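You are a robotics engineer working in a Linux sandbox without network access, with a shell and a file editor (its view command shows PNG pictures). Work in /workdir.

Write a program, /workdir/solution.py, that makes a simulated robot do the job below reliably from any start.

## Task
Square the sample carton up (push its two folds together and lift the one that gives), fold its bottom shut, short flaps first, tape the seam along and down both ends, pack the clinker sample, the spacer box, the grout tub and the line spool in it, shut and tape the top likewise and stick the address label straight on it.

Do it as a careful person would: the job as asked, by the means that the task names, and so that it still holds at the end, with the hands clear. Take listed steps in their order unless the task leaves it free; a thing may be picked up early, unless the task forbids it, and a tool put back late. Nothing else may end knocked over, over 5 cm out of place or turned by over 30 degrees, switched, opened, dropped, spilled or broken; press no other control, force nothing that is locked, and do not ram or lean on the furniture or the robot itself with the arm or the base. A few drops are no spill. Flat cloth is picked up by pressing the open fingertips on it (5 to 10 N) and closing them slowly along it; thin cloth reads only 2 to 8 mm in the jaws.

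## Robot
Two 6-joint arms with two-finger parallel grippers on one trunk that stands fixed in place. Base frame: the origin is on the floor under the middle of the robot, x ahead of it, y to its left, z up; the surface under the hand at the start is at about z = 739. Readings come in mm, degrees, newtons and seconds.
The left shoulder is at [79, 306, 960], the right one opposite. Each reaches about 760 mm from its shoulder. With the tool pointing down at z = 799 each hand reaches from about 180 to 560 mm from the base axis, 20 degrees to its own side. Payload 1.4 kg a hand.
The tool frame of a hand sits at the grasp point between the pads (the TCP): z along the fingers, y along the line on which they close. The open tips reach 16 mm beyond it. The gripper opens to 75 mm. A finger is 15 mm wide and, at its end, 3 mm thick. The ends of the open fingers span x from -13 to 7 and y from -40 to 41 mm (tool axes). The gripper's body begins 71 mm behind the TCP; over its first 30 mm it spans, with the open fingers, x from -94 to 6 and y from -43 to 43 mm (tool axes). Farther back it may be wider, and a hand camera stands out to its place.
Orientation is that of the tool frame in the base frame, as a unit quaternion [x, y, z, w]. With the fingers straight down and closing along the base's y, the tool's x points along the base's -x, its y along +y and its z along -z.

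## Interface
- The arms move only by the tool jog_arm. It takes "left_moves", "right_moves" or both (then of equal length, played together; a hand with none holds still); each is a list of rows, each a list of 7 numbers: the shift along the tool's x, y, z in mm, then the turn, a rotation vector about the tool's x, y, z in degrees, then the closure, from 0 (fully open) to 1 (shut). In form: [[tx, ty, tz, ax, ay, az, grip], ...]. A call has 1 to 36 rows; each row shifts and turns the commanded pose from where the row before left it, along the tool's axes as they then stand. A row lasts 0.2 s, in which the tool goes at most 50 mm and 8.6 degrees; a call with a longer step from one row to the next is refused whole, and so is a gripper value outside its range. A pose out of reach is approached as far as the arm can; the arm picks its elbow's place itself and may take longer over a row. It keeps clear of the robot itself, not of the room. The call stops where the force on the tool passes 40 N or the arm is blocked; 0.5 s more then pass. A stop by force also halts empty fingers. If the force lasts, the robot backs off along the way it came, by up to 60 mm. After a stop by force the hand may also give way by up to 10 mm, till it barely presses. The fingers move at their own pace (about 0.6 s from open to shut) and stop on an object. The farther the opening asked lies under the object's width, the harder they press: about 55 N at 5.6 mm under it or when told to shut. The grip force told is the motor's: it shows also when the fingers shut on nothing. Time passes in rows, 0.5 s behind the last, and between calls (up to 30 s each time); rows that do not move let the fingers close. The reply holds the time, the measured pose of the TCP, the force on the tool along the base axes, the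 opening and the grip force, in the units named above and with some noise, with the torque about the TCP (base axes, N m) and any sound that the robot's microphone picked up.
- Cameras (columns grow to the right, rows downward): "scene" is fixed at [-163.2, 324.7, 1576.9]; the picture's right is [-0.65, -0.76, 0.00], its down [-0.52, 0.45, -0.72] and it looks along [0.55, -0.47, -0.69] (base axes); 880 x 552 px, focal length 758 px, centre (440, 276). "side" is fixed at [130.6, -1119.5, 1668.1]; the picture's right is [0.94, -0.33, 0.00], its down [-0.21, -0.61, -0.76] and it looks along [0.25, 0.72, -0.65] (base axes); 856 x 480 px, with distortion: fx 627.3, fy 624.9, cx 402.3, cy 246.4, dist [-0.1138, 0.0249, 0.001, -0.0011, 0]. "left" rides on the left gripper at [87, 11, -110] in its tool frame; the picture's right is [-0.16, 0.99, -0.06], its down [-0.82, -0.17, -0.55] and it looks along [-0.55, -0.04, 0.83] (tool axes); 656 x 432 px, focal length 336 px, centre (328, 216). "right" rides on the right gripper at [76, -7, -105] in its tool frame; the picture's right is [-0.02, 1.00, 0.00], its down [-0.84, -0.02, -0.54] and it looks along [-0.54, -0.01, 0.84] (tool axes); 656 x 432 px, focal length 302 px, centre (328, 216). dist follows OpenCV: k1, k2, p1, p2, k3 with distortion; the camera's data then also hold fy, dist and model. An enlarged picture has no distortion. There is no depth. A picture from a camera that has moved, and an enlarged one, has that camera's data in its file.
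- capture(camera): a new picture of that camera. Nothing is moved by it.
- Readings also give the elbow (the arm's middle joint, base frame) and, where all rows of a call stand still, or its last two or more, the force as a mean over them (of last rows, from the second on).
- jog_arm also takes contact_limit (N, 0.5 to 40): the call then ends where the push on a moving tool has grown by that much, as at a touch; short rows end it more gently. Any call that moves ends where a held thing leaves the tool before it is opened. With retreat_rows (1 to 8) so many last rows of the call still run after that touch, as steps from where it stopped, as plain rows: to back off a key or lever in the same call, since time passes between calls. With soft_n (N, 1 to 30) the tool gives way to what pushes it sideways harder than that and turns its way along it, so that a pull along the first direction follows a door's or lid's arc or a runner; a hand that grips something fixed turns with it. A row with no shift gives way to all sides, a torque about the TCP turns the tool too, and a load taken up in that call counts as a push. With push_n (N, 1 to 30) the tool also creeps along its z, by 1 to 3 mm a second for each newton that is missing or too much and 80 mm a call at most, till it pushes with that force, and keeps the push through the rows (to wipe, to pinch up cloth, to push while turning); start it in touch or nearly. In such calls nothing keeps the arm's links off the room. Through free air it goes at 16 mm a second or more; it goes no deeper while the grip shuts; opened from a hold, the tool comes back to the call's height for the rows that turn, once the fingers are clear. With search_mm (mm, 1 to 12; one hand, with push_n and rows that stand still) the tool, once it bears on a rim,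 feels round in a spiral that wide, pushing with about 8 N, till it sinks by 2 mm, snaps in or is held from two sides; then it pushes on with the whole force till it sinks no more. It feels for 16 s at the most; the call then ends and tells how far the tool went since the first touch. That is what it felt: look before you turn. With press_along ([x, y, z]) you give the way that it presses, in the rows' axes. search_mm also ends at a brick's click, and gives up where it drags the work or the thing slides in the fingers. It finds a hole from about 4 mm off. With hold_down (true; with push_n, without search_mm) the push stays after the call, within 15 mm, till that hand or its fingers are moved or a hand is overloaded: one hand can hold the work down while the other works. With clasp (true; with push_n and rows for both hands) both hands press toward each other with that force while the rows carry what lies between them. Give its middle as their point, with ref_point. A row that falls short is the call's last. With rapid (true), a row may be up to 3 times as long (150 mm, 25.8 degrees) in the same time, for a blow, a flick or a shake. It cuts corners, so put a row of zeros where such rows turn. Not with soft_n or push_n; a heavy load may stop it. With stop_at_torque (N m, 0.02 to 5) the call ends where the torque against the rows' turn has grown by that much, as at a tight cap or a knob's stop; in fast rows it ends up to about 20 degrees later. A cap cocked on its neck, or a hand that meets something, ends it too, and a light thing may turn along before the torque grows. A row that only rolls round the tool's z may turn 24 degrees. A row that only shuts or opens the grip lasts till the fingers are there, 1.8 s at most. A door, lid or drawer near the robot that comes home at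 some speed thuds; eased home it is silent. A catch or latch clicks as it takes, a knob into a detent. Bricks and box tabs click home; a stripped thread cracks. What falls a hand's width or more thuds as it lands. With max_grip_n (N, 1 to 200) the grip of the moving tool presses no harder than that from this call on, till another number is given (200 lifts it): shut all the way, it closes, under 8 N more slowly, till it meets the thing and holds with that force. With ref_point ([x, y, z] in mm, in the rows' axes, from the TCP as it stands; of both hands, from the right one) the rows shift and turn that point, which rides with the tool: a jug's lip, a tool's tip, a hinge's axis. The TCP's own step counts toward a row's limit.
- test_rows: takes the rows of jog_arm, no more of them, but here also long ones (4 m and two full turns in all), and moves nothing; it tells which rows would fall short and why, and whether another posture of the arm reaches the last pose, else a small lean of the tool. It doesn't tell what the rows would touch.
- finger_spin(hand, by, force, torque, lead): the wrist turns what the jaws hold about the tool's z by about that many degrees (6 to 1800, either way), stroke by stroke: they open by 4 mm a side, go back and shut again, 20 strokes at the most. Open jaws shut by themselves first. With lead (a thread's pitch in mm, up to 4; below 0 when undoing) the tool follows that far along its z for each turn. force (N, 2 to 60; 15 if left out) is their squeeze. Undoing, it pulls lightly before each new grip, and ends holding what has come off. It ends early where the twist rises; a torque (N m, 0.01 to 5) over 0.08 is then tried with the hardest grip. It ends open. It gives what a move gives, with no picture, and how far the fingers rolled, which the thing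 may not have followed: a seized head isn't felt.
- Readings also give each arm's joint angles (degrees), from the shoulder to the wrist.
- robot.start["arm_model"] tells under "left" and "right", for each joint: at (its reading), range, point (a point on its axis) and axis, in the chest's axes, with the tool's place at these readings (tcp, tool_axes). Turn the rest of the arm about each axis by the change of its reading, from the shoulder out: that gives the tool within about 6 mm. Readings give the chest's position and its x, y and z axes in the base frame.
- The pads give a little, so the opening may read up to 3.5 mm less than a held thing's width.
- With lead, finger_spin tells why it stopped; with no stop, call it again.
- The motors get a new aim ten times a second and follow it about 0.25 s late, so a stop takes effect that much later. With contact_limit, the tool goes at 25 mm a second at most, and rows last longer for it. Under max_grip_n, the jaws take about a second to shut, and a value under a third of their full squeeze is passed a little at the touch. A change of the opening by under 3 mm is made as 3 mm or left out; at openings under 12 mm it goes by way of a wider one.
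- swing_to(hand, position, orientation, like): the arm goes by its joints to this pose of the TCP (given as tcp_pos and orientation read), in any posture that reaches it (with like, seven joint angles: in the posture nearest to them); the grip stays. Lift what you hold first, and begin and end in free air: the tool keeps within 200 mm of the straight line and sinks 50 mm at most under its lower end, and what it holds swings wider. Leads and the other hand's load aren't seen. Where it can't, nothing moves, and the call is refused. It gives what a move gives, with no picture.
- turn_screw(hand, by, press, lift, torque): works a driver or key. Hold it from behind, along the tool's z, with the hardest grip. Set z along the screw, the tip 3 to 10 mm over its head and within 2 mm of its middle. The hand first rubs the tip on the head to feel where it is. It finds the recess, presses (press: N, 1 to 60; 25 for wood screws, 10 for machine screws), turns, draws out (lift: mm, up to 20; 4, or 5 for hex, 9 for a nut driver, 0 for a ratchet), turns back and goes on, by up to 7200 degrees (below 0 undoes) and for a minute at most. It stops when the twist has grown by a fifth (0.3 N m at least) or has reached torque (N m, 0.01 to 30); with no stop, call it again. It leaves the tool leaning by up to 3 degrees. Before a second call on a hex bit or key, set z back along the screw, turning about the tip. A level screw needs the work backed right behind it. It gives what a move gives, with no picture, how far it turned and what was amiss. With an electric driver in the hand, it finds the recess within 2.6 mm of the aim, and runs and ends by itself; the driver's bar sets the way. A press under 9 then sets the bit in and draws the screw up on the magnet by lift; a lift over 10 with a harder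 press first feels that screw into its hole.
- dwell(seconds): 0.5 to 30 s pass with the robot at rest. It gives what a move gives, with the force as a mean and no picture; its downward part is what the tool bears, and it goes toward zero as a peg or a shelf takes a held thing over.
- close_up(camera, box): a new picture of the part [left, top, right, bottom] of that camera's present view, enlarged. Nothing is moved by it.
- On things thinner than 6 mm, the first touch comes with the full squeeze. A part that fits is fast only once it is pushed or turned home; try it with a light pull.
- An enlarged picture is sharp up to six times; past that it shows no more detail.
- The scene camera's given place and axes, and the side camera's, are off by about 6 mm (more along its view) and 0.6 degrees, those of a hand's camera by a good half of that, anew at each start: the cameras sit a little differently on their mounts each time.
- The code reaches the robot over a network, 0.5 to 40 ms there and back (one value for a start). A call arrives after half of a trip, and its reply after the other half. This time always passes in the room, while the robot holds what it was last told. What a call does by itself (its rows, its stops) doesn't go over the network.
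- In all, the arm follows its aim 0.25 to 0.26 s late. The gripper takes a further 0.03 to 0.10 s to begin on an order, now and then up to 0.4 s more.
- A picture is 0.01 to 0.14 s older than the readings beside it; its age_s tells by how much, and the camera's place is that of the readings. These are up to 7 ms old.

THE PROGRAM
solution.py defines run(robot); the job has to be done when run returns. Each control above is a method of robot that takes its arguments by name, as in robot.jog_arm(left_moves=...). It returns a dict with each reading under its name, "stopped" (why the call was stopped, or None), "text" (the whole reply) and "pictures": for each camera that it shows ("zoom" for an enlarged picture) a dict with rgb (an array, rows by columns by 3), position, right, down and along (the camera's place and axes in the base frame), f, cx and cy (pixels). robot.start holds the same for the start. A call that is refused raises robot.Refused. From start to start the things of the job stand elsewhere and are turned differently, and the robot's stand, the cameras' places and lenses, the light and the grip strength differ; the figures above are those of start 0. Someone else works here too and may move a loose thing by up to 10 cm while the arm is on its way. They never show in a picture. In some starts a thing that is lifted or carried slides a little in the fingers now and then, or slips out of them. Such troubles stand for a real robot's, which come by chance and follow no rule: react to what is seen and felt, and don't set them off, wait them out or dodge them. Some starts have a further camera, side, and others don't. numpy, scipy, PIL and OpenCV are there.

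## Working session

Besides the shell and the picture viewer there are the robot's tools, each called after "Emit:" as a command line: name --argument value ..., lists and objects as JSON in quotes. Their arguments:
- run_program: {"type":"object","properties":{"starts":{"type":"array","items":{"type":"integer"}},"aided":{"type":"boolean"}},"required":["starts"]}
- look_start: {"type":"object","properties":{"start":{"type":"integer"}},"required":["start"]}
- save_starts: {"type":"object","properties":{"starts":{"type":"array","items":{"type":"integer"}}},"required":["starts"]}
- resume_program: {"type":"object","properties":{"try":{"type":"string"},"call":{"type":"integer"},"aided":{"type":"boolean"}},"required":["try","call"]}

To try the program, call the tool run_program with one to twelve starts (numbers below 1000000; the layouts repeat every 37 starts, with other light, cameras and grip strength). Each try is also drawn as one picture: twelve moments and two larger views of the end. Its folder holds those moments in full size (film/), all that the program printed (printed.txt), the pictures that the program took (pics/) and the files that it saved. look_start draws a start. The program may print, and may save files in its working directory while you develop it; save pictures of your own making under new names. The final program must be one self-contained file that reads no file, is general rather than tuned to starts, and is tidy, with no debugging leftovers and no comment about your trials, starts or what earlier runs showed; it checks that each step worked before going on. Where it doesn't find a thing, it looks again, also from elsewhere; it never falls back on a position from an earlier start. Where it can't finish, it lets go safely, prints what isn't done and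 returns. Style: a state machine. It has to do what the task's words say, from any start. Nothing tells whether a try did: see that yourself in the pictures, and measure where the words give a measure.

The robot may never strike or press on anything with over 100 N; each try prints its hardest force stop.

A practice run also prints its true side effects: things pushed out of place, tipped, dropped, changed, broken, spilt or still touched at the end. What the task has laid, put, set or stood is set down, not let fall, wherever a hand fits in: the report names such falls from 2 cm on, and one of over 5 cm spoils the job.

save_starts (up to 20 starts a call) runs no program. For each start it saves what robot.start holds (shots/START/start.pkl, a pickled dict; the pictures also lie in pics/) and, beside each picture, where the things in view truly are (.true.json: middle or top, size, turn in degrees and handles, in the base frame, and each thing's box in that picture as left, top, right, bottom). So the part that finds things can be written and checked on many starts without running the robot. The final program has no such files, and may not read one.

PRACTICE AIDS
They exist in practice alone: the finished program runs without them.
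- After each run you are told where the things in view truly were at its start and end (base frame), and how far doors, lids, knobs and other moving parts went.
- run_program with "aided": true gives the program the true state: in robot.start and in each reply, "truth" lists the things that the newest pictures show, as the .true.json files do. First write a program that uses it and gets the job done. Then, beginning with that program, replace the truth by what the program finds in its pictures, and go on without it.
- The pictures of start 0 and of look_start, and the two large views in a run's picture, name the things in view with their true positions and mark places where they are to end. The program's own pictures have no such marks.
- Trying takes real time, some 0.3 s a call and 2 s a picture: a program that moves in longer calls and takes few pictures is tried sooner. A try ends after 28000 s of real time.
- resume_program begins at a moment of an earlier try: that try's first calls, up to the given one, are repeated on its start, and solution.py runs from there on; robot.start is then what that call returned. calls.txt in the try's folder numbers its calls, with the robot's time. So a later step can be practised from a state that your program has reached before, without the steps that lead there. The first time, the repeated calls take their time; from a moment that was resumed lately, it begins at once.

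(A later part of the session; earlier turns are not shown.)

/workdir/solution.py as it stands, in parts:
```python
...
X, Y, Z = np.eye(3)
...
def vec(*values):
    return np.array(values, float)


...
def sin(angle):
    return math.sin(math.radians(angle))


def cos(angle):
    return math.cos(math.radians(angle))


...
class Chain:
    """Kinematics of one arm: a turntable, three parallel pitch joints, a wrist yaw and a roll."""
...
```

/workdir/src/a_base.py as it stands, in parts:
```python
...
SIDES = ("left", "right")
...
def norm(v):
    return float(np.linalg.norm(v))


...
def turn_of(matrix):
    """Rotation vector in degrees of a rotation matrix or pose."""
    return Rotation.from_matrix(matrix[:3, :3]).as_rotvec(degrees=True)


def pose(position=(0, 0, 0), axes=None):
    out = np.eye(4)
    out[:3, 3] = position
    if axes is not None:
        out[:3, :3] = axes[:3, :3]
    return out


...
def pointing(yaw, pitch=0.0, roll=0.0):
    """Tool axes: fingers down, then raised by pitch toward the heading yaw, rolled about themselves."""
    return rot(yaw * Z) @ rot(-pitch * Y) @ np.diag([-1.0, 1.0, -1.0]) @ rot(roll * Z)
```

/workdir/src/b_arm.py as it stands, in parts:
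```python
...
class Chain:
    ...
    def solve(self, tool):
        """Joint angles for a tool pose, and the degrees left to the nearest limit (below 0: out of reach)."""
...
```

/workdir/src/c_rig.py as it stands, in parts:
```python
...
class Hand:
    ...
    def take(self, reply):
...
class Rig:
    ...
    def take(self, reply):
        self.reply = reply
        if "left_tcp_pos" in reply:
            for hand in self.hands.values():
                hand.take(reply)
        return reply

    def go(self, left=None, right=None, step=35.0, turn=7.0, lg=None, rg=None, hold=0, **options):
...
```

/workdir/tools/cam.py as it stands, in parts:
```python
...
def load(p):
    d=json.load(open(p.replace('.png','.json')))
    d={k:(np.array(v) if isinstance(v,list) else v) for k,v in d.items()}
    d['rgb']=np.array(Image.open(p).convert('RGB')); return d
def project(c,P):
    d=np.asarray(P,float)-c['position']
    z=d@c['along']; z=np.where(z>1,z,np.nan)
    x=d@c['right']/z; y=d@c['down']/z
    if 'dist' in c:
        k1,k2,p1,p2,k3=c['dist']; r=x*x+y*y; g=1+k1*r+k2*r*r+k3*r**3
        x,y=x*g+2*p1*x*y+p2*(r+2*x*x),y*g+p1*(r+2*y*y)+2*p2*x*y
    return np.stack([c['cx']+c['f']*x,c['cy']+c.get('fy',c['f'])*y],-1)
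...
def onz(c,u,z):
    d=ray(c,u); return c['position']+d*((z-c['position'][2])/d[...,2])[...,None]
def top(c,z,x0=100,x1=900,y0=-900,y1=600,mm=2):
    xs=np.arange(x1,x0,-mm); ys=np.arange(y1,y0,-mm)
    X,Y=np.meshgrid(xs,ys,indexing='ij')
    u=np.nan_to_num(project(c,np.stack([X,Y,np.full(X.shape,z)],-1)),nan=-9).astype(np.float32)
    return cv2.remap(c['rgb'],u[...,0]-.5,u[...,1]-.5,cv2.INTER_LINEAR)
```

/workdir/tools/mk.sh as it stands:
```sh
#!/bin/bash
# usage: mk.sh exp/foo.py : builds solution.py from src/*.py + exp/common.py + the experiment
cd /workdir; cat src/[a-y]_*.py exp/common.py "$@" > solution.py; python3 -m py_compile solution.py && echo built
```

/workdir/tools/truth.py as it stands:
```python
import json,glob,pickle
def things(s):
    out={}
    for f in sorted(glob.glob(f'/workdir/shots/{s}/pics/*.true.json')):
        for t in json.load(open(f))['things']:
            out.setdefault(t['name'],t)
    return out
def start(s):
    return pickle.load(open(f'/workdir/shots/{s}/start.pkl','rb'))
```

Emit:
run_program --starts '[35]'

```text
start 35: the program ran to its end; ended at 16 s after 24 calls; force stops 0; side effects: none; picture: runs/004_start35/film.png
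truly, at the start (base frame, mm): sample carton middle [397.0, -108.0, 746.0], turned -84.0 degrees; clinker sample middle [309.0, 151.0, 756.0], turned 9.0 degrees; sample carton inside top [352.0, -113.0, 828.0], turned -84.0 degrees; spacer box middle [418.0, 105.0, 760.0], turned -89.0 degrees; grout tub middle [296.0, 76.0, 762.0], turned 74.0 degrees; line spool middle [286.0, 245.0, 762.0], turned -99.0 degrees; address label middle [562.0, 129.0, 819.0], turned -90.0 degrees; sample carton left bottom flap middle [307.0, -87.0, 753.0], turned to 0.0 degrees (shut 90.0, open 0.0); sample carton front bottom flap middle [306.0, -117.0, 746.0], turned to 0.0 degrees (shut 90.0, open 0.0); sample carton left wall middle [394.0, -78.0, 753.0], turned to 2.0 degrees (shut 90.0, open 0.0); sample carton back bottom flap middle [322.0, -277.0, 755.0], turned to 0.0 degrees (shut 90.0, open 0.0); sample carton left top flap middle [481.0, -70.0, 753.0], turned to 0.0 degrees (shut 90.0, open 0.0); sample carton front top flap middle [488.0, -99.0, 746.0], turned to 0.0 degrees (shut 90.0, open 0.0); sample carton back wall middle [413.0, -267.0, 755.0], turned to 178.0 degrees (shut 90.0, open 0.0); sample carton right bottom flap middle [329.0, -306.0, 749.0], turned to -0.0 degrees (shut 90.0, open 0.0); sample carton right wall middle [416.0, -298.0, 749.0], turned to 2.0 degrees (shut 90.0, open 0.0)
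truly, at the end (base frame, mm): sample carton middle [397.0, -108.0, 746.0], turned -84.0 degrees; clinker sample middle [309.0, 151.0, 756.0], turned 9.0 degrees; sample carton inside top [352.0, -113.0, 828.0], turned -84.0 degrees; spacer box middle [418.0, 105.0, 760.0], turned -89.0 degrees; grout tub middle [296.0, 76.0, 762.0], turned 74.0 degrees; line spool middle [286.0, 245.0, 762.0], turned -99.0 degrees; address label middle [562.0, 129.0, 819.0], turned -90.0 degrees; red tape gun middle [457.0, -537.0, 773.0], turned 53.0 degrees; sample carton right wall middle [416.0, -298.0, 749.0], turned to 2.0 degrees (shut 90.0, open 0.0); sample carton back wall middle [413.0, -267.0, 755.0], turned to 178.0 degrees (shut 90.0, open 0.0); sample carton right top flap middle [503.0, -289.0, 749.0], turned to -0.0 degrees (shut 90.0, open 0.0); sample carton right bottom flap middle [329.0, -306.0, 749.0], turned to -0.0 degrees (shut 90.0, open 0.0); sample carton back top flap middle [504.0, -258.0, 755.0], turned to 0.0 degrees (shut 90.0, open 0.0); sample carton back bottom flap middle [322.0, -277.0, 755.0], turned to 0.0 degrees (shut 90.0, open 0.0); sample carton left bottom flap middle [307.0, -87.0, 753.0], turned to 0.0 degrees (shut 90.0, open 0.0); sample carton left wall middle [394.0, -78.0, 753.0], turned to 2.0 degrees (shut 90.0, open 0.0)
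truly, parts that move: sample carton left bottom flap turns from 90 (shut) to 0 (open) degrees: 0 at the start, 0 to 0 on the way, 0 at the end; sample carton front bottom flap turns from 90 (shut) to 0 (open) degrees: 0 at the start, 0 to 0 on the way, 0 at the end; sample carton left wall turns from 90 (shut) to 0 (open) degrees: 2 at the start, 2 to 2 on the way, 2 at the end; sample carton back bottom flap turns from 90 (shut) to 0 (open) degrees: 0 at the start, 0 to 0 on the way, 0 at the end; sample carton left top flap turns from 90 (shut) to 0 (open) degrees: 0 at the start, 0 to 0 on the way, 0 at the end; sample carton front top flap turns from 90 (shut) to 0 (open) degrees: 0 at the start, 0 to 0 on the way, 0 at the end; sample carton back wall turns from 90 (shut) to 0 (open) degrees: 178 at the start, 178 to 178 on the way, 178 at the end; sample carton right bottom flap turns from 90 (shut) to 0 (open) degrees: -0 at the start, -0 to -0 on the way, -0 at the end
  93. ,  -6.5]), -108.16474118911802)
#14 view R p [ 409.8 -442.4  959.1] err [-10.2 147.6   9.1] a [ -5.6 -20.2  24.5] F [-1.   0.9 -1.3] T [-0.3 -0.4  0.1] w 75.0 q [-20  39  57  88  90 -15]
   >> right hand out of reach, approached as far as the arm can row 3 (row 3: joint 4 at its end (1 is at the shoulder); short by 27.0 mm and 6.0 degrees)
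(0.3561176436842486, 0.04496684383699536)
(array([-32.9,  76.5,  13.8, 109.7,  91. ,  -2.7]), -143.84260572226074)
#16 view R p [ 433.7 -430.7  956.2] err [-66.3 159.3  56.2] a [ -5.  -17.1  24.7] F [-1.3  0.3 -0.3] T [-0.3  0.  -0.2] w 75.0 q [-18  43  52  88  90 -13]
   >> right hand out of reach, approached as far as the arm can row 3 (row 3: joint 4 at its end (1 is at the shoulder); short by 30.0 mm and 1.0 degrees)
(0.4913843621688941, 0.1577531143291119)
(array([-20.7,  26.4, 101.8,  36.2, 102.5,  37.6]), 51.82576225454913)
#18 view R p [ 433.  -429.7  956.2] err [  3.   20.3 106.2] a [13.  19.2 54.2] F [ 2.9 -0.6  0.3] T [-0.1 -0.1  0.1] w 75.0 q [-18  43  52  88  90 -13]
   >> right hand out of reach, approached as far as the arm can row 1 (row 1: joint 4 at its end (1 is at the shoulder); short by 16.0 mm and 0.0 degrees)
(0.12355542672141595, 0.07062405797109848)
(array([-53. ,  59.5,  44.1,  70.3,  70.9, -72. ]), 17.670817115817798)
#20 view R p [ 432.7 -429.8  956.3] err [ 52.7 270.2 106.3] a [ -2.2  22.4 -24.7] F [ 2.4 -0.2 -0.6] T [-0.1 -0.1  0. ] w 75.0 q [-18  42  52  88  90 -13]
   >> right hand out of reach, approached as far as the arm can row 1 (row 1: joint 4 at its end (1 is at the shoulder); short by 35.0 mm and 0.0 degrees)
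(0.4715107044831739, 0.08534225797179426)
(array([-44.5,  23.6, 114. ,  22.9,  85.1, -13.7]), 60.95000291268269)
#22 view R p [ 433.  -429.3  958.5] err [103.  130.7 138.5] a [ 7.3 20.9 24.6] F [ 1.1 -1.1  0.2] T [ 0.1 -0.3  0.4] w 75.0 q [-18  42  52  88  90 -13]
   >> right hand out of reach, approached as far as the arm can row 1 (row 1: joint 4 at its end (1 is at the shoulder); short by 33.0 mm and 0.0 degrees)
(0.32135361208866325, 0.07477375887554098)
(array([ -9.5,  44.5,  77.7,  46.9, 118.1,  67.8]), 41.05932043784067)
#24 view R p [ 432.3 -429.   960. ] err [-87.7  -9.  130. ] a [23.4 24.7 72.9] F [ 1.5 -1.   0.7] T [-0.4  0.4  0.5] w 75.0 q [-18  42  52  88  90 -13]
   >> right hand out of reach, approached as far as the arm can row 1 (row 1: joint 4 at its end (1 is at the shoulder); short by 31.0 mm and 0.0 degrees)
(0.33891349176726865, 0.0986326818321795)
```

```bash
cd /workdir; head -18 runs/004_start35/printed.txt | cut -c1-150; cat > exp/common.py <<'E'

np.set_printoptions(precision=1, suppress=True, linewidth=200)
from PIL import Image
import pickle, builtins
_log=[None]
def print(*a):
    if __name__=='solution' and not _log[0] and OFFLINE: return builtins.print(*a)
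    if _log[0] is None: _log[0]=open('log.txt','w')
    builtins.print(*a,file=_log[0],flush=True)
import os
OFFLINE=os.path.exists('tools/mk.sh')
def show(rig, tag='', sides=SIDES):
    for s in sides:
        h=rig.hands[{'l':'left','r':'right'}[s[0]]]
        print(f'#{rig.robot._n}', tag, s[0].upper(), 'p', h.read[:3,3], 'err', h.read[:3,3]-h.aim[:3,3], 'a', turn_of(h.read[:3,:3]@h.aim[:3,:3].T), 'F', h.force, 'w', h.width, 'q', h.joints.round().astype(int))
    known=('left_','right_','chest','clock','stopped','text','truth','pictures','left joints allow','right joints allow')
    for k,v in rig.reply.items():
        if not k.startswith(known) and k!='arm_model': print('   >>',k,v)
def truth(rig):
    return {t['name']:t for t in rig.reply.get('truth',[])}
def cstate(rig,tag=''):
    T=truth(rig); c=T.get('sample carton')
    print('   C',tag,(c['centre'],c['yaw'],c['tilt']) if c else None,' '.join(''.join(w[0] for w in n.split()[2:]).upper()+'='+str(int(t['now'])) for n,t in sorted(T.items()) if 'now' in t))
def snap(rig,cam,name=None,box=None):
    r=rig.robot.close_up(camera=cam,box=box) if box else rig.robot.capture(camera=cam)
    rig.take(r)
    p=r['pictures']['zoom' if box else cam]
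    if name: Image.fromarray(p['rgb']).save(name+'.png')
    return p
E
cat > exp/e1.py <<'E'
def run(robot):
    rig=Rig(robot); R=rig.right
    k=0
    for p,yaw,pitch,roll in [((430,-540,930),-30,0,0),((440,-560,870),-35,-20,0),((430,-450,860),-60,10,0),((400,-660,860),20,10,0),((360,-560,850),-20,20,0),((540,-440,840),-110,15,0),((520,-500,870),-130,0,0)]:
        T=pose(p,pointing(yaw,pitch,roll)); print(R.chain.solve(T))
        if R.chain.solve(T)[1]<0: continue
        if OFFLINE: continue
        rig.go(right=[T]); show(rig,'view','r')
        snap(rig,'right',f'v{k}'); k+=1
        print(truth(rig).get('red tape gun'))
        print(truth(rig).keys())
E
tools/mk.sh exp/e1.py
cat > tools/dry.py <<'E'
import sys; sys.path.insert(0,'/workdir/tools'); sys.path.insert(0,'/workdir')
from truth import *; import solution
class Rb: _n=0
r=Rb(); r.start=start(int(sys.argv[1])); solution.run(r)
E
python3 tools/dry.py 35
```

```text
dict_keys(['scene', 'right', 'left', 'side'])
#2 mv R p [ 346.4 -207.3  957.3] err [ 0.1 -0.9 -1.4] a [-0.3  0.1 -0.2] F [0.8 0.7 1.1] T [-0.2  0.  -0.4] w 75.0 q [16 16 92 73 91 16]
dict_keys([])
#3 mv R p [ 376.8 -311.4  957.4] err [ 0.5 -5.  -1.3] a [-0.7 -0.2 -0.1] F [-2.6  0.9 -1.4] T [-0.3 -0.1 -0.5] w 75.0 q [-1 19 87 73 91 -2]
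dict_keys([])
#4 mv R p [ 404.9 -409.2  957.8] err [-1.4 -2.8 -0.9] a [-0.7 -0.  -0.1] F [-2.6  0.7 -1.8] T [-0.4 -0.2 -0.3] w 75.0 q [-15  30  72  78  91 -15]
dict_keys([])
#5 zero R p [ 405.2 -409.3  957.8] err [-1.1 -2.9 -0.9] a [-0.7 -0.1 -0.2] F [-1.2  0.4 -0.8] T [-0.3 -0.3 -0.3] w 75.0 q [-15  30  72  78  91 -15]
#6 zero R p [ 405.2 -409.3  957.8] err [-1.1 -2.9 -0.9] a [-0.7 -0.1 -0.2] F [-0.8  0.4 -0.4] T [-0.6  0.1 -0.1] w 75.0 q [-15  30  72  78  91 -15]
#7 zero R p [ 405.2 -409.3  957.8] err [-1.1 -2.9 -0.9] a [-0.7 -0.1 -0.2] F [-1.2  0.6 -0.7] T [-0.2  0.  -0.1] w 75.0 q [-15  30  72  78  91 -15]
#8 zero R p [ 405.2 -409.3  957.8] err [-1.1 -2.9 -0.9] a [-0.7 -0.1 -0.2] F [-1.   0.2 -0.4] T [-0.3  0.1  0.7] w 75.0 q [-15  30  72  78  91 -15]
#9 up1 R p [ 405.5 -409.   960.4] err [-0.8 -2.6  0.7] a [-0.7 -0.2 -0.1] F [-0.2  1.1 -0.5] T [-0.5 -0.1  0.2] w 75.0 q [-15  30  72  78  91 -15]
#10 up1 R p [ 405.5 -409.4  961.2] err [-0.8 -3.   0.5] a [-0.7 -0.  -0.1] F [-2.1  1.1 -1.9] T [-0.7 -0.2 -0.5] w 75.0 q [-15  30  71  79  91 -15]
#11 up1 R p [ 405.3 -409.   962. ] err [-1.  -2.6  0.3] a [-0.7 -0.1 -0.1] F [-1.2  0.3  0.5] T [-0.4  0.2 -0.4] w 75.0 q [-15  30  71  79  91 -15]
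#12 up1 R p [ 405.4 -408.9  962.8] err [-0.9 -2.5  0.1] a [-0.7 -0.1 -0.1] F [-1.  -0.4 -0.1] T [-0.2  0.1  0.4] w 75.0 q [-15  30  71  79  91 -15]
#13 up1 R p [ 406.2 -409.1  963.5] err [-0.1 -2.7 -0.2] a [-0.7 -0.  -0.1] F [-0.4  0.8  0.4] T [-0.1 -0.2  0.3] w 75.0 q [-15  30  70  79  91 -15]
(array([-37.2,  72. ,  13.8, 119.1,  93. ,  -6.5]), -108.16474118911802)
#14 view R p [ 409.8 -442.4  959.1] err [-10.2 147.6   9.1] a [ -5.6 -20.2  24.5] F [-1.   0.9 -1.3] T [-0.3 -0.4  0.1] w 75.0 q [-20  39  57  88  90 
built
(array([-32.7,  57.1,  31.2,  91.7,  90. ,  -2.7]), -3.6620774065771826)
(array([-34.5,  77.9,  13.8, 108.3,  89.8,   0.5]), -72.47427462123679)
(array([-23.3,  32.2,  89.7,  50. ,  96. ,  36.3]), 37.98413364144689)
(array([-45.1,  57.8,  45. ,  73. ,  80.9, -64.8]), 14.991993218868402)
(array([-41.7,  24.8, 104.3,  32.2,  82.7, -20.5]), 55.82901090847775)
(array([-16.2,  60.2,  44.7,  76.1, 105. ,  93.9]), 11.915538970423313)
(array([-28.4,  55.9,  47.3,  76.8,  90. , 101.6]), 11.233896248506156)
```

Emit:
run_program --starts '[35]' --aided true

```text
start 35: the program ran to its end; ended at 13 s after 10 calls; force stops 0; side effects: none; picture: runs/005_start35/film.png
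truly, at the start (base frame, mm): sample carton middle [397.0, -108.0, 746.0], turned -84.0 degrees; clinker sample middle [309.0, 151.0, 756.0], turned 9.0 degrees; sample carton inside top [352.0, -113.0, 828.0], turned -84.0 degrees; spacer box middle [418.0, 105.0, 760.0], turned -89.0 degrees; grout tub middle [296.0, 76.0, 762.0], turned 74.0 degrees; line spool middle [286.0, 245.0, 762.0], turned -99.0 degrees; address label middle [562.0, 129.0, 819.0], turned -90.0 degrees; sample carton left bottom flap middle [307.0, -87.0, 753.0], turned to 0.0 degrees (shut 90.0, open 0.0); sample carton front bottom flap middle [306.0, -117.0, 746.0], turned to 0.0 degrees (shut 90.0, open 0.0); sample carton left wall middle [394.0, -78.0, 753.0], turned to 2.0 degrees (shut 90.0, open 0.0); sample carton back bottom flap middle [322.0, -277.0, 755.0], turned to 0.0 degrees (shut 90.0, open 0.0); sample carton left top flap middle [481.0, -70.0, 753.0], turned to 0.0 degrees (shut 90.0, open 0.0); sample carton front top flap middle [488.0, -99.0, 746.0], turned to 0.0 degrees (shut 90.0, open 0.0); sample carton back wall middle [413.0, -267.0, 755.0], turned to 178.0 degrees (shut 90.0, open 0.0); sample carton right bottom flap middle [329.0, -306.0, 749.0], turned to -0.0 degrees (shut 90.0, open 0.0); sample carton right wall middle [416.0, -298.0, 749.0], turned to 2.0 degrees (shut 90.0, open 0.0)
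truly, at the end (base frame, mm): sample carton middle [397.0, -108.0, 746.0], turned -84.0 degrees; clinker sample middle [309.0, 151.0, 756.0], turned 9.0 degrees; sample carton inside top [352.0, -113.0, 828.0], turned -84.0 degrees; spacer box middle [418.0, 105.0, 760.0], turned -89.0 degrees; grout tub middle [296.0, 76.0, 762.0], turned 74.0 degrees; line spool middle [286.0, 245.0, 762.0], turned -99.0 degrees; address label middle [562.0, 129.0, 819.0], turned -90.0 degrees; red tape gun middle [457.0, -537.0, 773.0], turned 53.0 degrees; spare tape roll middle [471.0, -695.0, 769.0], turned -90.0 degrees; sample carton right top flap middle [503.0, -289.0, 749.0], turned to -0.0 degrees (shut 90.0, open 0.0); sample carton right wall middle [416.0, -298.0, 749.0], turned to 2.0 degrees (shut 90.0, open 0.0); sample carton back top flap middle [504.0, -258.0, 755.0], turned to 0.0 degrees (shut 90.0, open 0.0); sample carton back wall middle [413.0, -267.0, 755.0], turned to 178.0 degrees (shut 90.0, open 0.0); sample carton right bottom flap middle [329.0, -306.0, 749.0], turned to -0.0 degrees (shut 90.0, open 0.0); sample carton left bottom flap middle [307.0, -87.0, 753.0], turned to 0.0 degrees (shut 90.0, open 0.0); sample carton left wall middle [394.0, -78.0, 753.0], turned to 2.0 degrees (shut 90.0, open 0.0)
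truly, parts that move: sample carton left bottom flap turns from 90 (shut) to 0 (open) degrees: 0 at the start, 0 to 0 on the way, 0 at the end; sample carton front bottom flap turns from 90 (shut) to 0 (open) degrees: 0 at the start, 0 to 0 on the way, 0 at the end; sample carton left wall turns from 90 (shut) to 0 (open) degrees: 2 at the start, 2 to 2 on the way, 2 at the end; sample carton back bottom flap turns from 90 (shut) to 0 (open) degrees: 0 at the start, 0 to 0 on the way, 0 at the end; sample carton left top flap turns from 90 (shut) to 0 (open) degrees: 0 at the start, 0 to 0 on the way, 0 at the end; sample carton front top flap turns from 90 (shut) to 0 (open) degrees: 0 at the start, 0 to 0 on the way, 0 at the end; sample carton back wall turns from 90 (shut) to 0 (open) degrees: 178 at the start, 178 to 178 on the way, 178 at the end; sample carton right bottom flap turns from 90 (shut) to 0 (open) degrees: -0 at the start, -0 to -0 on the way, -0 at the end
```

```bash
cd /workdir; cat > tools/mont.py <<'E'
#!/usr/bin/env python3
# mont.py cols width files... -> tmp/m.jpg
import sys
from PIL import Image, ImageDraw
cols,w=int(sys.argv[1]),int(sys.argv[2]); fs=sys.argv[3:]
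ims=[Image.open(f).convert('RGB') for f in fs]
h=max(int(i.height*w/i.width) for i in ims)
M=Image.new('RGB',(cols*w,h*((len(ims)+cols-1)//cols)))
for k,(i,f) in enumerate(zip(ims,fs)):
    i=i.resize((w,int(i.height*w/i.width)),Image.LANCZOS); d=ImageDraw.Draw(i); t=f.split('/')[-1][:-4]
    if len({g.split('/')[1] for g in fs if '/' in g})>1 and f.startswith('runs'): t=f.split('/')[1]+' '+t
    d.rectangle([0,0,6*len(t)+4,12],fill=0); d.text((2,0),t,fill=(255,255,0)); M.paste(i,((k%cols)*w,(k//cols)*h))
M.save('/workdir/tmp/m.jpg',quality=88)
E
chmod +x tools/mont.py; grep -v dict_keys runs/005_start35/log.txt | head -8; grep dict_keys runs/005_start35/log.txt | tail -1; tools/mont.py 2 656 runs/005_start35/v?.png
```

```text
(array([-32.7,  57.1,  31.2,  91.7,  90. ,  -2.7]), -3.6620774065771826)
(array([-34.5,  77.9,  13.8, 108.3,  89.8,   0.5]), -72.47427462123679)
(array([-23.3,  32.2,  89.7,  50. ,  96. ,  36.3]), 37.98413364144689)
#2 view R p [ 428.3 -448.8  859.4] err [-1.7  1.2 -0.6] a [ 0.3 -0.1  0.3] F [-1.9  0.7 -0.1] w 75.0 q [-23  32  90  50  96  36]
{'name': 'red tape gun', 'centre': [457.0, -537.0, 773.0], 'size': [307.0, 125.0, 58.0], 'yaw': 53.0, 'tilt': 0, 'foot_top_z': [744.0, 802.0], 'handles': [[414.0, -622.0, 773.0]]}
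(array([-45.1,  57.8,  45. ,  73. ,  80.9, -64.8]), 14.991993218868402)
#4 view R p [ 399.6 -660.2  862.2] err [-0.4 -0.2  2.2] a [-0.2 -0.3 -0. ] F [-1.7  1.8  0.5] w 75.0 q [-45  57  46  73  81 -65]
{'name': 'red tape gun', 'centre': [457.0, -537.0, 773.0], 'size': [307.0, 125.0, 58.0], 'yaw': 53.0, 'tilt': 0, 'foot_top_z': [744.0, 802.0], 'handles': [[414.0, -622.0, 773.0]]}
dict_keys(['sample carton', 'clinker sample', 'sample carton inside', 'spacer box', 'grout tub', 'line spool', 'address label', 'red tape gun', 'spare tape roll', 'sample carton right top flap', 'sample carton right wall', 'sample carton back top flap', 'sample carton back wall', 'sample carton right bottom flap', 'sample carton left bottom flap', 'sample carton left wall'])
```

View /workdir/tmp/m.jpg

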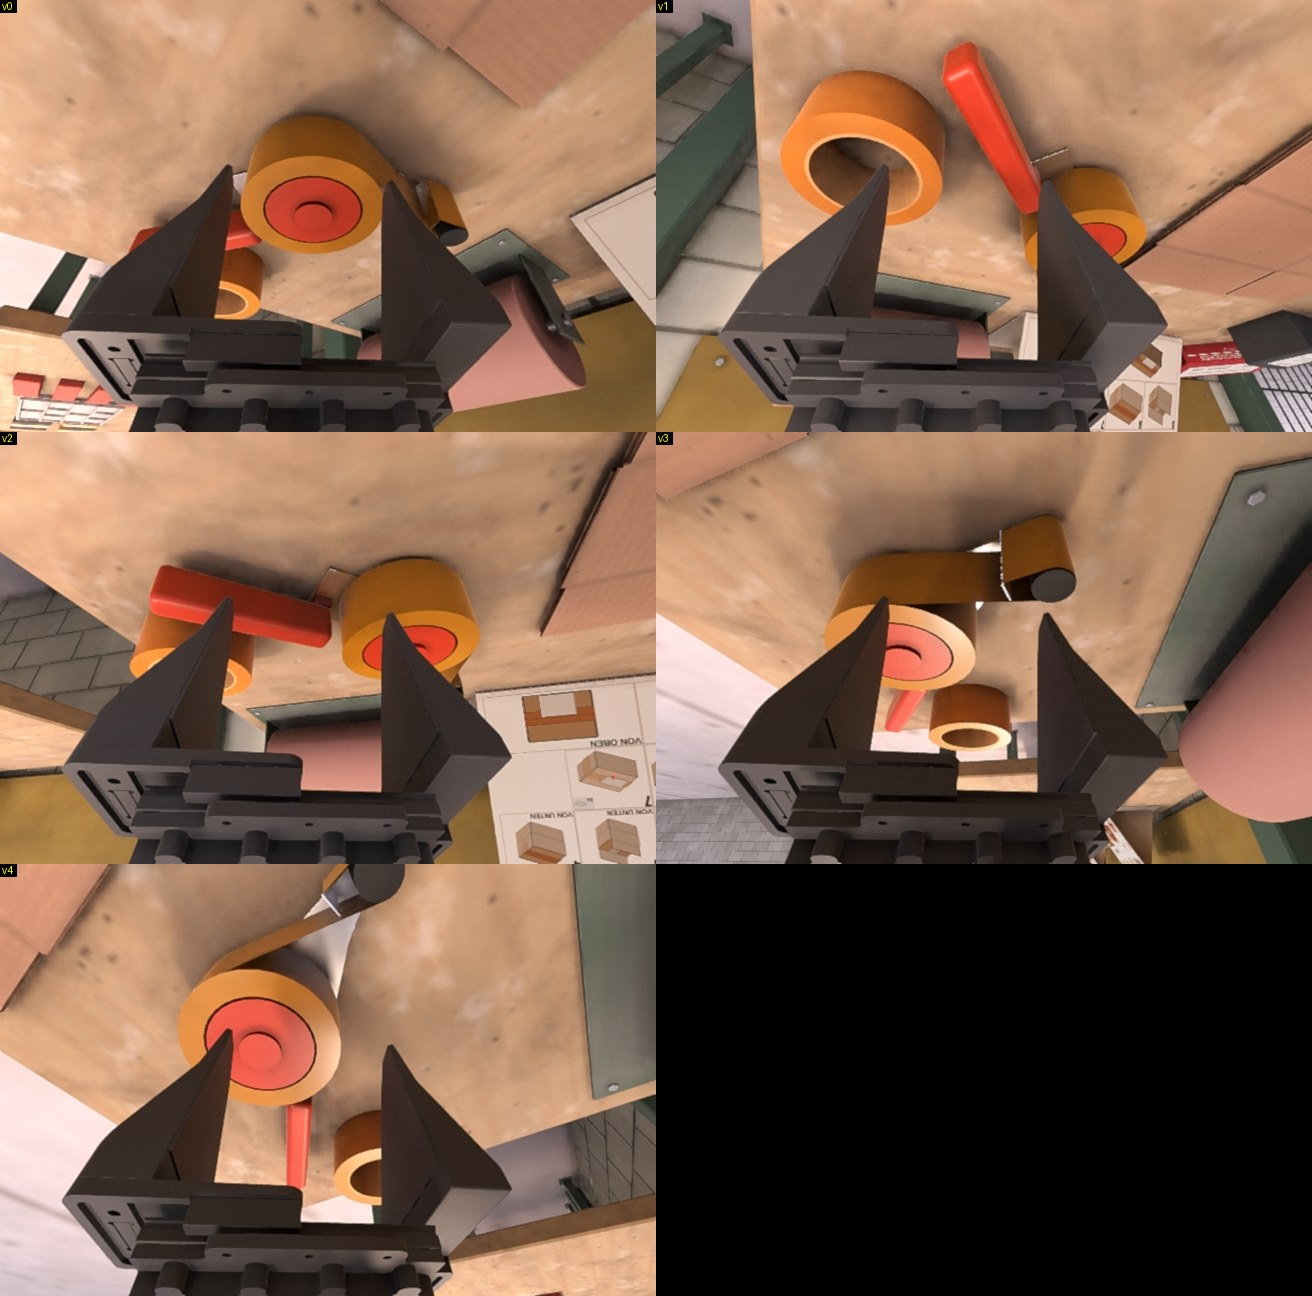

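```bash
cd /workdir; cat > exp/e2.py <<'E'
def run(robot):
    rig=Rig(robot)
    for i,b in enumerate([[50,70,270,210],[65,150,145,215],[300,400,520,552]]):
        p=snap(rig,'scene',f'z{i}',b)
    print(truth(rig)['red tape gun'],truth(rig).get('label feeder'),truth(rig).get('address label'))
E
tools/mk.sh exp/e2.py
```

```text
built
```

Emit:
run_program --starts '[8]' --aided true

```text
start 8: the program crashed; ended at 1 s after 3 calls; force stops 0; side effects: none; picture: runs/006_start8/film.png
truly, at the start (base frame, mm): sample carton middle [491.0, -177.0, 750.0], turned -91.0 degrees; clinker sample middle [323.0, 209.0, 760.0], turned -66.0 degrees; sample carton inside top [446.0, -176.0, 831.0], turned -91.0 degrees; spacer box middle [331.0, 61.0, 765.0], turned 113.0 degrees; grout tub middle [419.0, 5.0, 767.0], turned -176.0 degrees; line spool middle [427.0, 152.0, 765.0], turned -72.0 degrees; address label middle [567.0, 73.0, 823.0], turned -70.0 degrees; sample carton left bottom flap middle [404.0, -145.0, 756.0], turned to 0.0 degrees (shut 90.0, open 0.0); sample carton front bottom flap middle [399.0, -175.0, 750.0], turned to 0.0 degrees (shut 90.0, open 0.0); sample carton left wall middle [491.0, -146.0, 756.0], turned to 2.0 degrees (shut 90.0, open 0.0); sample carton back bottom flap middle [397.0, -335.0, 759.0], turned to 0.0 degrees (shut 90.0, open 0.0); sample carton right bottom flap middle [400.0, -365.0, 753.0], turned to -0.0 degrees (shut 90.0, open 0.0); sample carton back wall middle [488.0, -336.0, 759.0], turned to 178.0 degrees (shut 90.0, open 0.0); sample carton right wall middle [488.0, -367.0, 753.0], turned to 2.0 degrees (shut 90.0, open 0.0); sample carton left top flap middle [579.0, -148.0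, 756.0], turned to 0.0 degrees (shut 90.0, open 0.0); sample carton front top flap middle [582.0, -178.0, 750.0], turned to 0.0 degrees (shut 90.0, open 0.0)
truly, at the end (base frame, mm): sample carton middle [491.0, -177.0, 750.0], turned -91.0 degrees; clinker sample middle [323.0, 209.0, 760.0], turned -66.0 degrees; sample carton inside top [446.0, -176.0, 831.0], turned -91.0 degrees; spacer box middle [331.0, 61.0, 765.0], turned 113.0 degrees; grout tub middle [419.0, 5.0, 767.0], turned -176.0 degrees; line spool middle [427.0, 152.0, 765.0], turned -72.0 degrees; address label middle [567.0, 73.0, 823.0], turned -70.0 degrees; sample carton left bottom flap middle [404.0, -145.0, 756.0], turned to 0.0 degrees (shut 90.0, open 0.0); sample carton front bottom flap middle [399.0, -175.0, 750.0], turned to 0.0 degrees (shut 90.0, open 0.0); sample carton left wall middle [491.0, -146.0, 756.0], turned to 2.0 degrees (shut 90.0, open 0.0); sample carton back bottom flap middle [397.0, -335.0, 759.0], turned to 0.0 degrees (shut 90.0, open 0.0); sample carton right bottom flap middle [400.0, -365.0, 753.0], turned to -0.0 degrees (shut 90.0, open 0.0); sample carton back wall middle [488.0, -336.0, 759.0], turned to 178.0 degrees (shut 90.0, open 0.0); sample carton right wall middle [488.0, -367.0, 753.0], turned to 2.0 degrees (shut 90.0, open 0.0); sample carton left top flap middle [579.0, -148.0, 756.0], turned to 0.0 degrees (shut 90.0, open 0.0); sample carton front top flap middle [582.0, -178.0, 750.0], turned to 0.0 degrees (shut 90.0, open 0.0)
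truly, parts that move: sample carton left bottom flap turns from 90 (shut) to 0 (open) degrees: 0 at the start, 0 to 0 on the way, 0 at the end; sample carton front bottom flap turns from 90 (shut) to 0 (open) degrees: 0 at the start, 0 to 0 on the way, 0 at the end; sample carton left wall turns from 90 (shut) to 0 (open) degrees: 2 at the start, 2 to 2 on the way, 2 at the end; sample carton back bottom flap turns from 90 (shut) to 0 (open) degrees: 0 at the start, 0 to 0 on the way, 0 at the end; sample carton right bottom flap turns from 90 (shut) to 0 (open) degrees: -0 at the start, -0 to -0 on the way, -0 at the end; sample carton back wall turns from 90 (shut) to 0 (open) degrees: 178 at the start, 178 to 178 on the way, 178 at the end; sample carton right wall turns from 90 (shut) to 0 (open) degrees: 2 at the start, 2 to 2 on the way, 2 at the end; sample carton left top flap turns from 90 (shut) to 0 (open) degrees: 0 at the start, 0 to 0 on the way, 0 at the end
Traceback (most recent call last):
  File "solution.py", line 269, in run
    print(truth(rig)['red tape gun'],truth(rig).get('label feeder'),truth(rig).get('address label'))
          ~~~~~~~~~~^^^^^^^^^^^^^^^^
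KeyError: 'red tape gun'
```

```bash
cd /workdir; d=$(ls -d runs/* | tail -1); cat $d/log.txt; tools/mont.py 2 880 $d/z?.png
```

```text
cat: runs/006_start8/log.txt: No such file or directory
```

View /workdir/tmp/m.jpg

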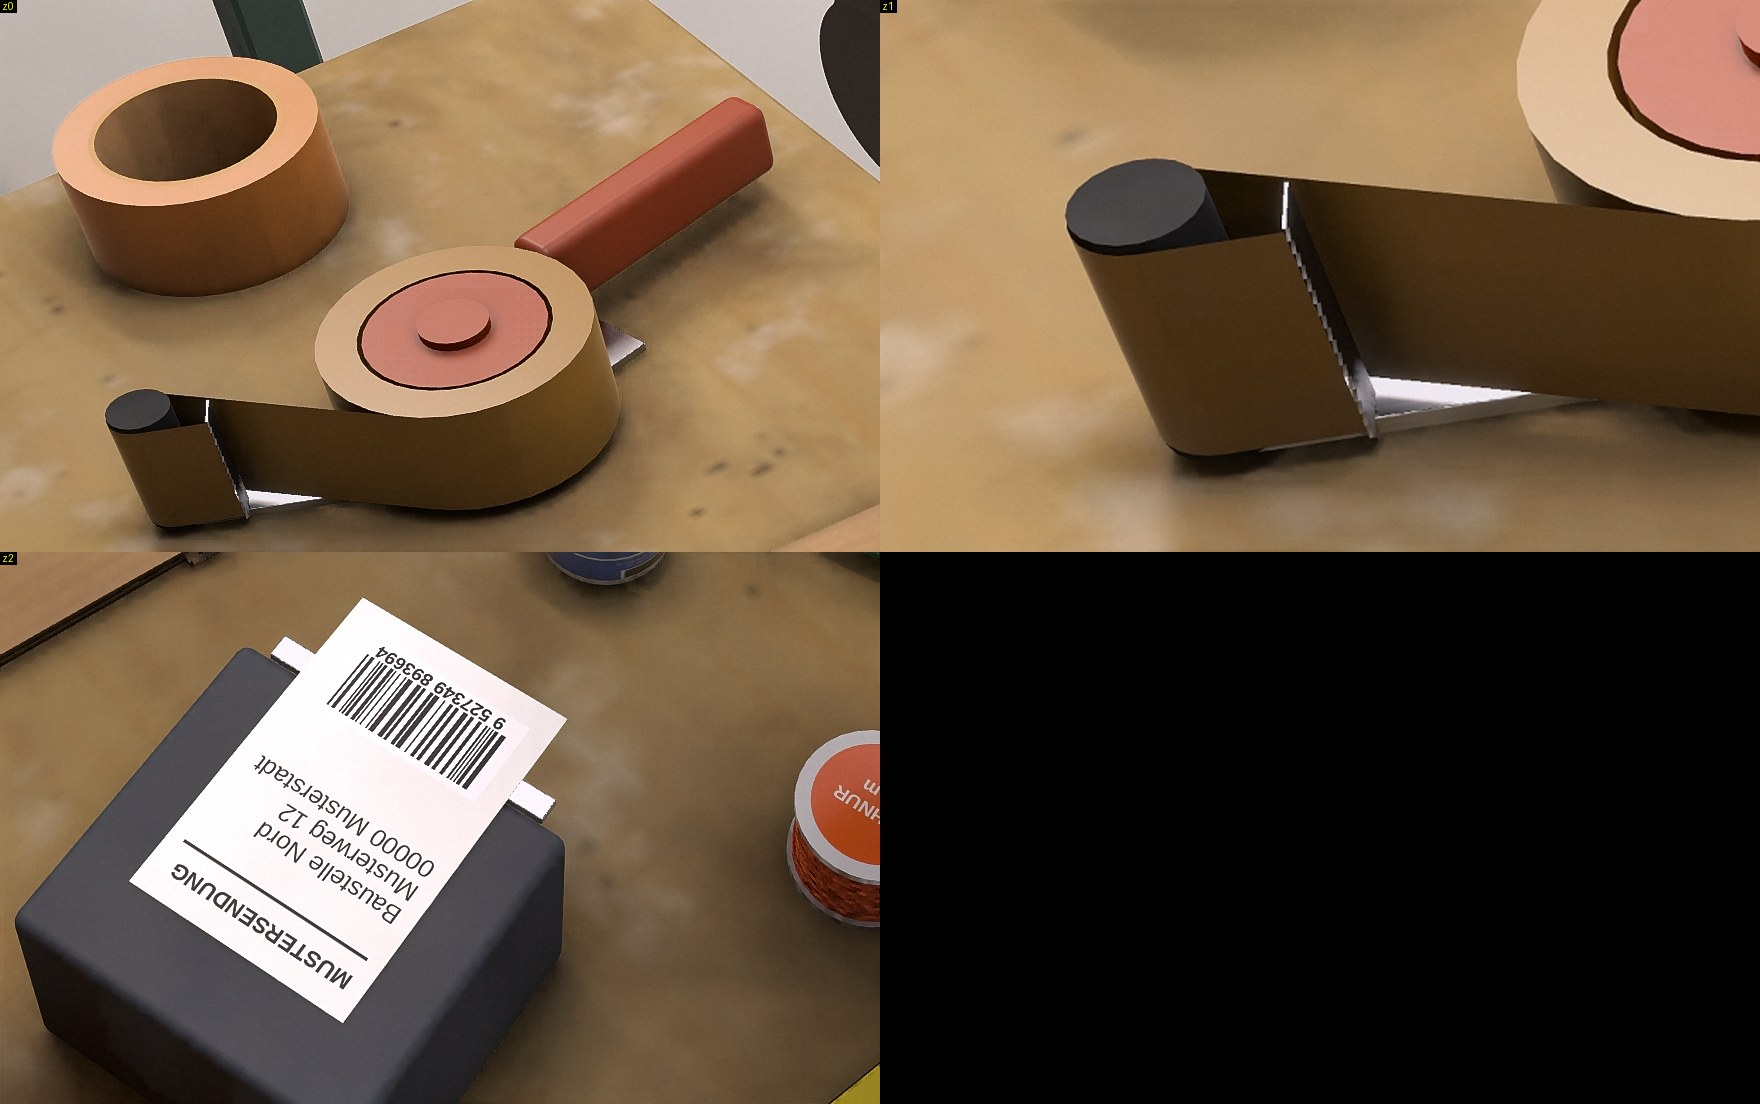

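```bash
cd /workdir; python3 -c "
import sys; sys.path.insert(0,'tools')
from cam import *
np.set_printoptions(precision=1,suppress=True)
c=load('runs/006_start8/pics/001_zoom.png'); d=load('runs/006_start8/pics/002_zoom.png'); e=load('runs/006_start8/pics/003_zoom.png')
z=748
hub=onz(c,[454,320],z+58)
h0=onz(c,[530,243],z+44); h1=onz(c,[748,101],z+44)
ax=(h0-h1); ax[2]=0; ax/=np.linalg.norm(ax); ay=np.cross([0,0,1],ax)
f=lambda p:np.array([(p-hub)@ax,(p-hub)@ay])
print('hub',hub,'handle',f(h0),f(h1))
print('roller',f(onz(d,[256,202],z+55)),f(onz(d,[186,215],z+55)),f(onz(d,[326,190],z+55)))
print('blade tip',f(onz(d,[405,231],z+54)),'root',f(onz(d,[406,181],z+54)),'tip bottom',f(onz(d,[492,436],z+2)))
print('plate',f(onz(c,[646,346],z+2)))
for u in ([363,46],[567,167],[343,471],[130,329]): print('label',onz(e,u,823))
for u in ([285,85],[555,250],[270,101],[542,268]): print('bar',onz(e,u,822))
for u in ([243,95],[565,290],[15,365]): print('feeder',onz(e,u,820))
xs=np.arange(170,-210,-.5); ys=np.arange(100,-100,-.5)
A,B=np.meshgrid(xs,ys,indexing='ij'); out=[]
for zz in (54,44,2):
    P=hub*[1,1,0]+A[...,None]*ax+B[...,None]*ay+[0,0,z+zz]
    u=project(c,P).astype(np.float32); a=cv2.remap(c['rgb'],u[...,0],u[...,1],1)
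    for x in range(-200,170,20):
        for y in range(-100,100,20): cv2.circle(a,((100-y)*2,(170-x)*2),1,(0,255,255) if x%100 or y else (0,0,255),-1)
    out.append(a)
Image.fromarray(np.hstack(out)).save('tmp/m.jpg')
"
```

```text
hub [ 543.1 -604.3  806. ] handle [-63. -31.] [-189.6  -31. ]
roller [106.9 -61.2] [116.5 -68.5] [ 97.4 -53.7]
blade tip [ 95.8 -33.8] root [ 86.8 -45.2] tip bottom [ 94.8 -36.6]
plate [-74.6  13.3]
label [534.3  17.7 823. ]
label [509.   89.6 823. ]
label [616.1 127.9 823. ]
label [641.5  55.8 823. ]
bar [561.1  14.3 822. ]
bar [528.1 108.9 822. ]
bar [567.9  16.2 822. ]
bar [534.7 111.3 822. ]
feeder [572.9   8.4 820. ]
feeder [532.9 120.1 820. ]
feeder [673.1  44.1 820. ]
```

View /workdir/tmp/m.jpg

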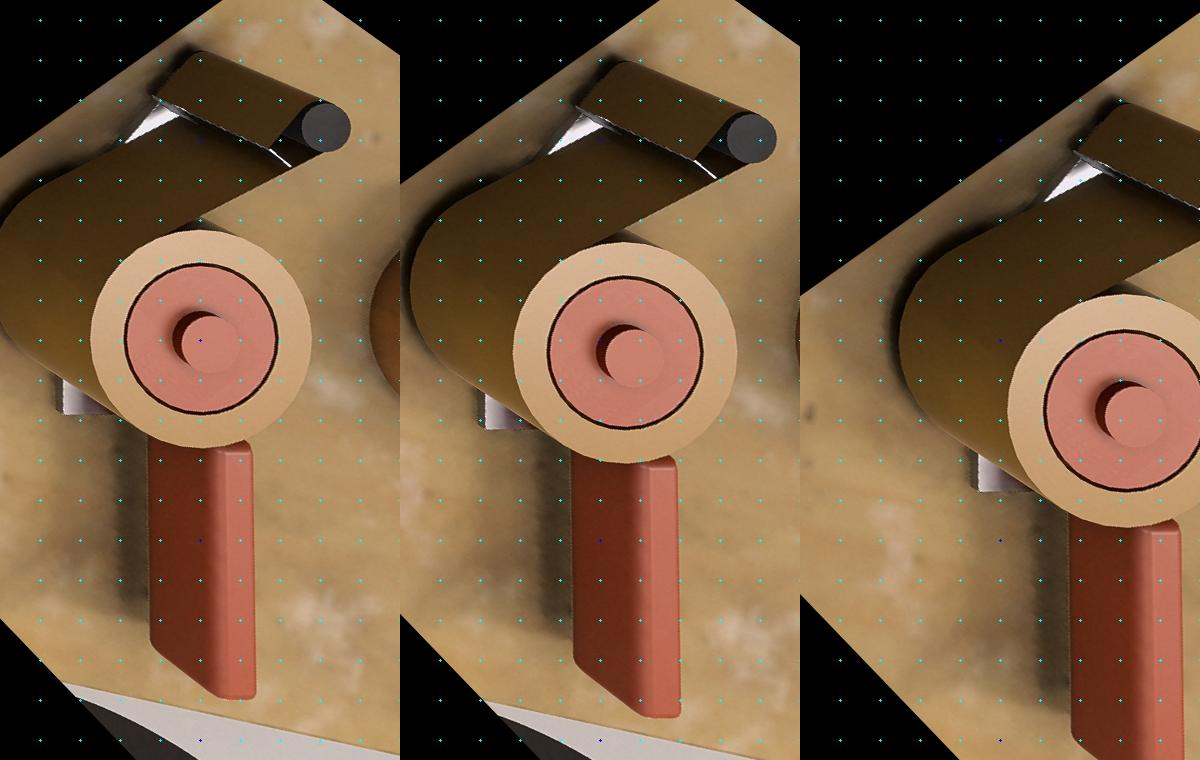

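```bash
cd /workdir
cat > exp/e3.py <<'E'
def tipat(p,R,tip=vec(0,0,16)): return pose(np.array(p)-R@tip,R)
def run(robot):
    rig=Rig(robot); R=rig.right; L=rig.left
    T=truth(rig) if not OFFLINE else __import__('truth').things(35)
    c=T['sample carton']; yaw=c['yaw']; er=vec(cos(yaw),sin(yaw),0); C=np.array(c['centre']); C[2]=c['foot_top_z'][0]
    RL=pointing(yaw,40,-90); RR=pointing(yaw,-30,0)
    tr=vec(7,0,16)
    lp=lambda a,z: tipat(C+er*a+z*Z,RL)
    rp=lambda a,z,pit=-30: tipat(C+er*a+z*Z,pointing(yaw,pit,0),tr)
    if OFFLINE:
        print(L.chain.solve(lp(-125,80)),L.chain.solve(lp(-115,0)),R.chain.solve(rp(290,80)),R.chain.solve(rp(290,0)),R.chain.solve(rp(50,140))); return
    rig.go(left=lp(-130,150),right=rp(295,150),lg=1,rg=0)
    rig.go(left=lp(-130,20),right=rp(295,20)); show(rig,'above')
    for z in (10,5,0,-4):
        rig.go(left=lp(-130,z),right=rp(295,z),hold=2); show(rig,f'z{z}')
    snap(rig,'side','a0')
    for a,b in ((-120,280),(-112,272),(-108,264)):
        rig.go(left=lp(a,-2),right=rp(b,0),hold=2,step=5); show(rig,f'in'); cstate(rig)
    snap(rig,'side','a1')
    for al in (5,10,20,30,45,60,75,90,105,120):
        rig.go(right=rp(110+150*cos(al),150*sin(al)),step=10,hold=2); show(rig,f'al{al}'); cstate(rig)
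        if al in (20,60,120): snap(rig,'side',f'b{al:03}')
    rig.go(right=rp(200,150),step=10); cstate(rig)
    rig.go(left=lp(-200,150),right=rp(295,180)); cstate(rig)
    for i in range(3):
        rig.take(robot.dwell(seconds=5)); cstate(rig)
    snap(rig,'side','c')
E
tools/mk.sh exp/e3.py; python3 tools/dry.py 35
```

```text
built
(array([ 24.6,  32.2, 108.6,  16.1,  56.4,  37.6]), 54.395455739066655) (array([ 25.8,  45. , 109.5,   1.6,  56.9,  39. ]), 54.892022917911895) (array([-31.2,  54.2,  70.1,  75. ,  66.5,  48.8]), 13.01356928028747) (array([-31.2,  63.2,  72.2,  63.8,  66.5,  48.8]), 24.236280880572743) (array([  1.2,  25.2, 104.1,  53.5,  60.1,  84.5]), 33.49828523468368)
```

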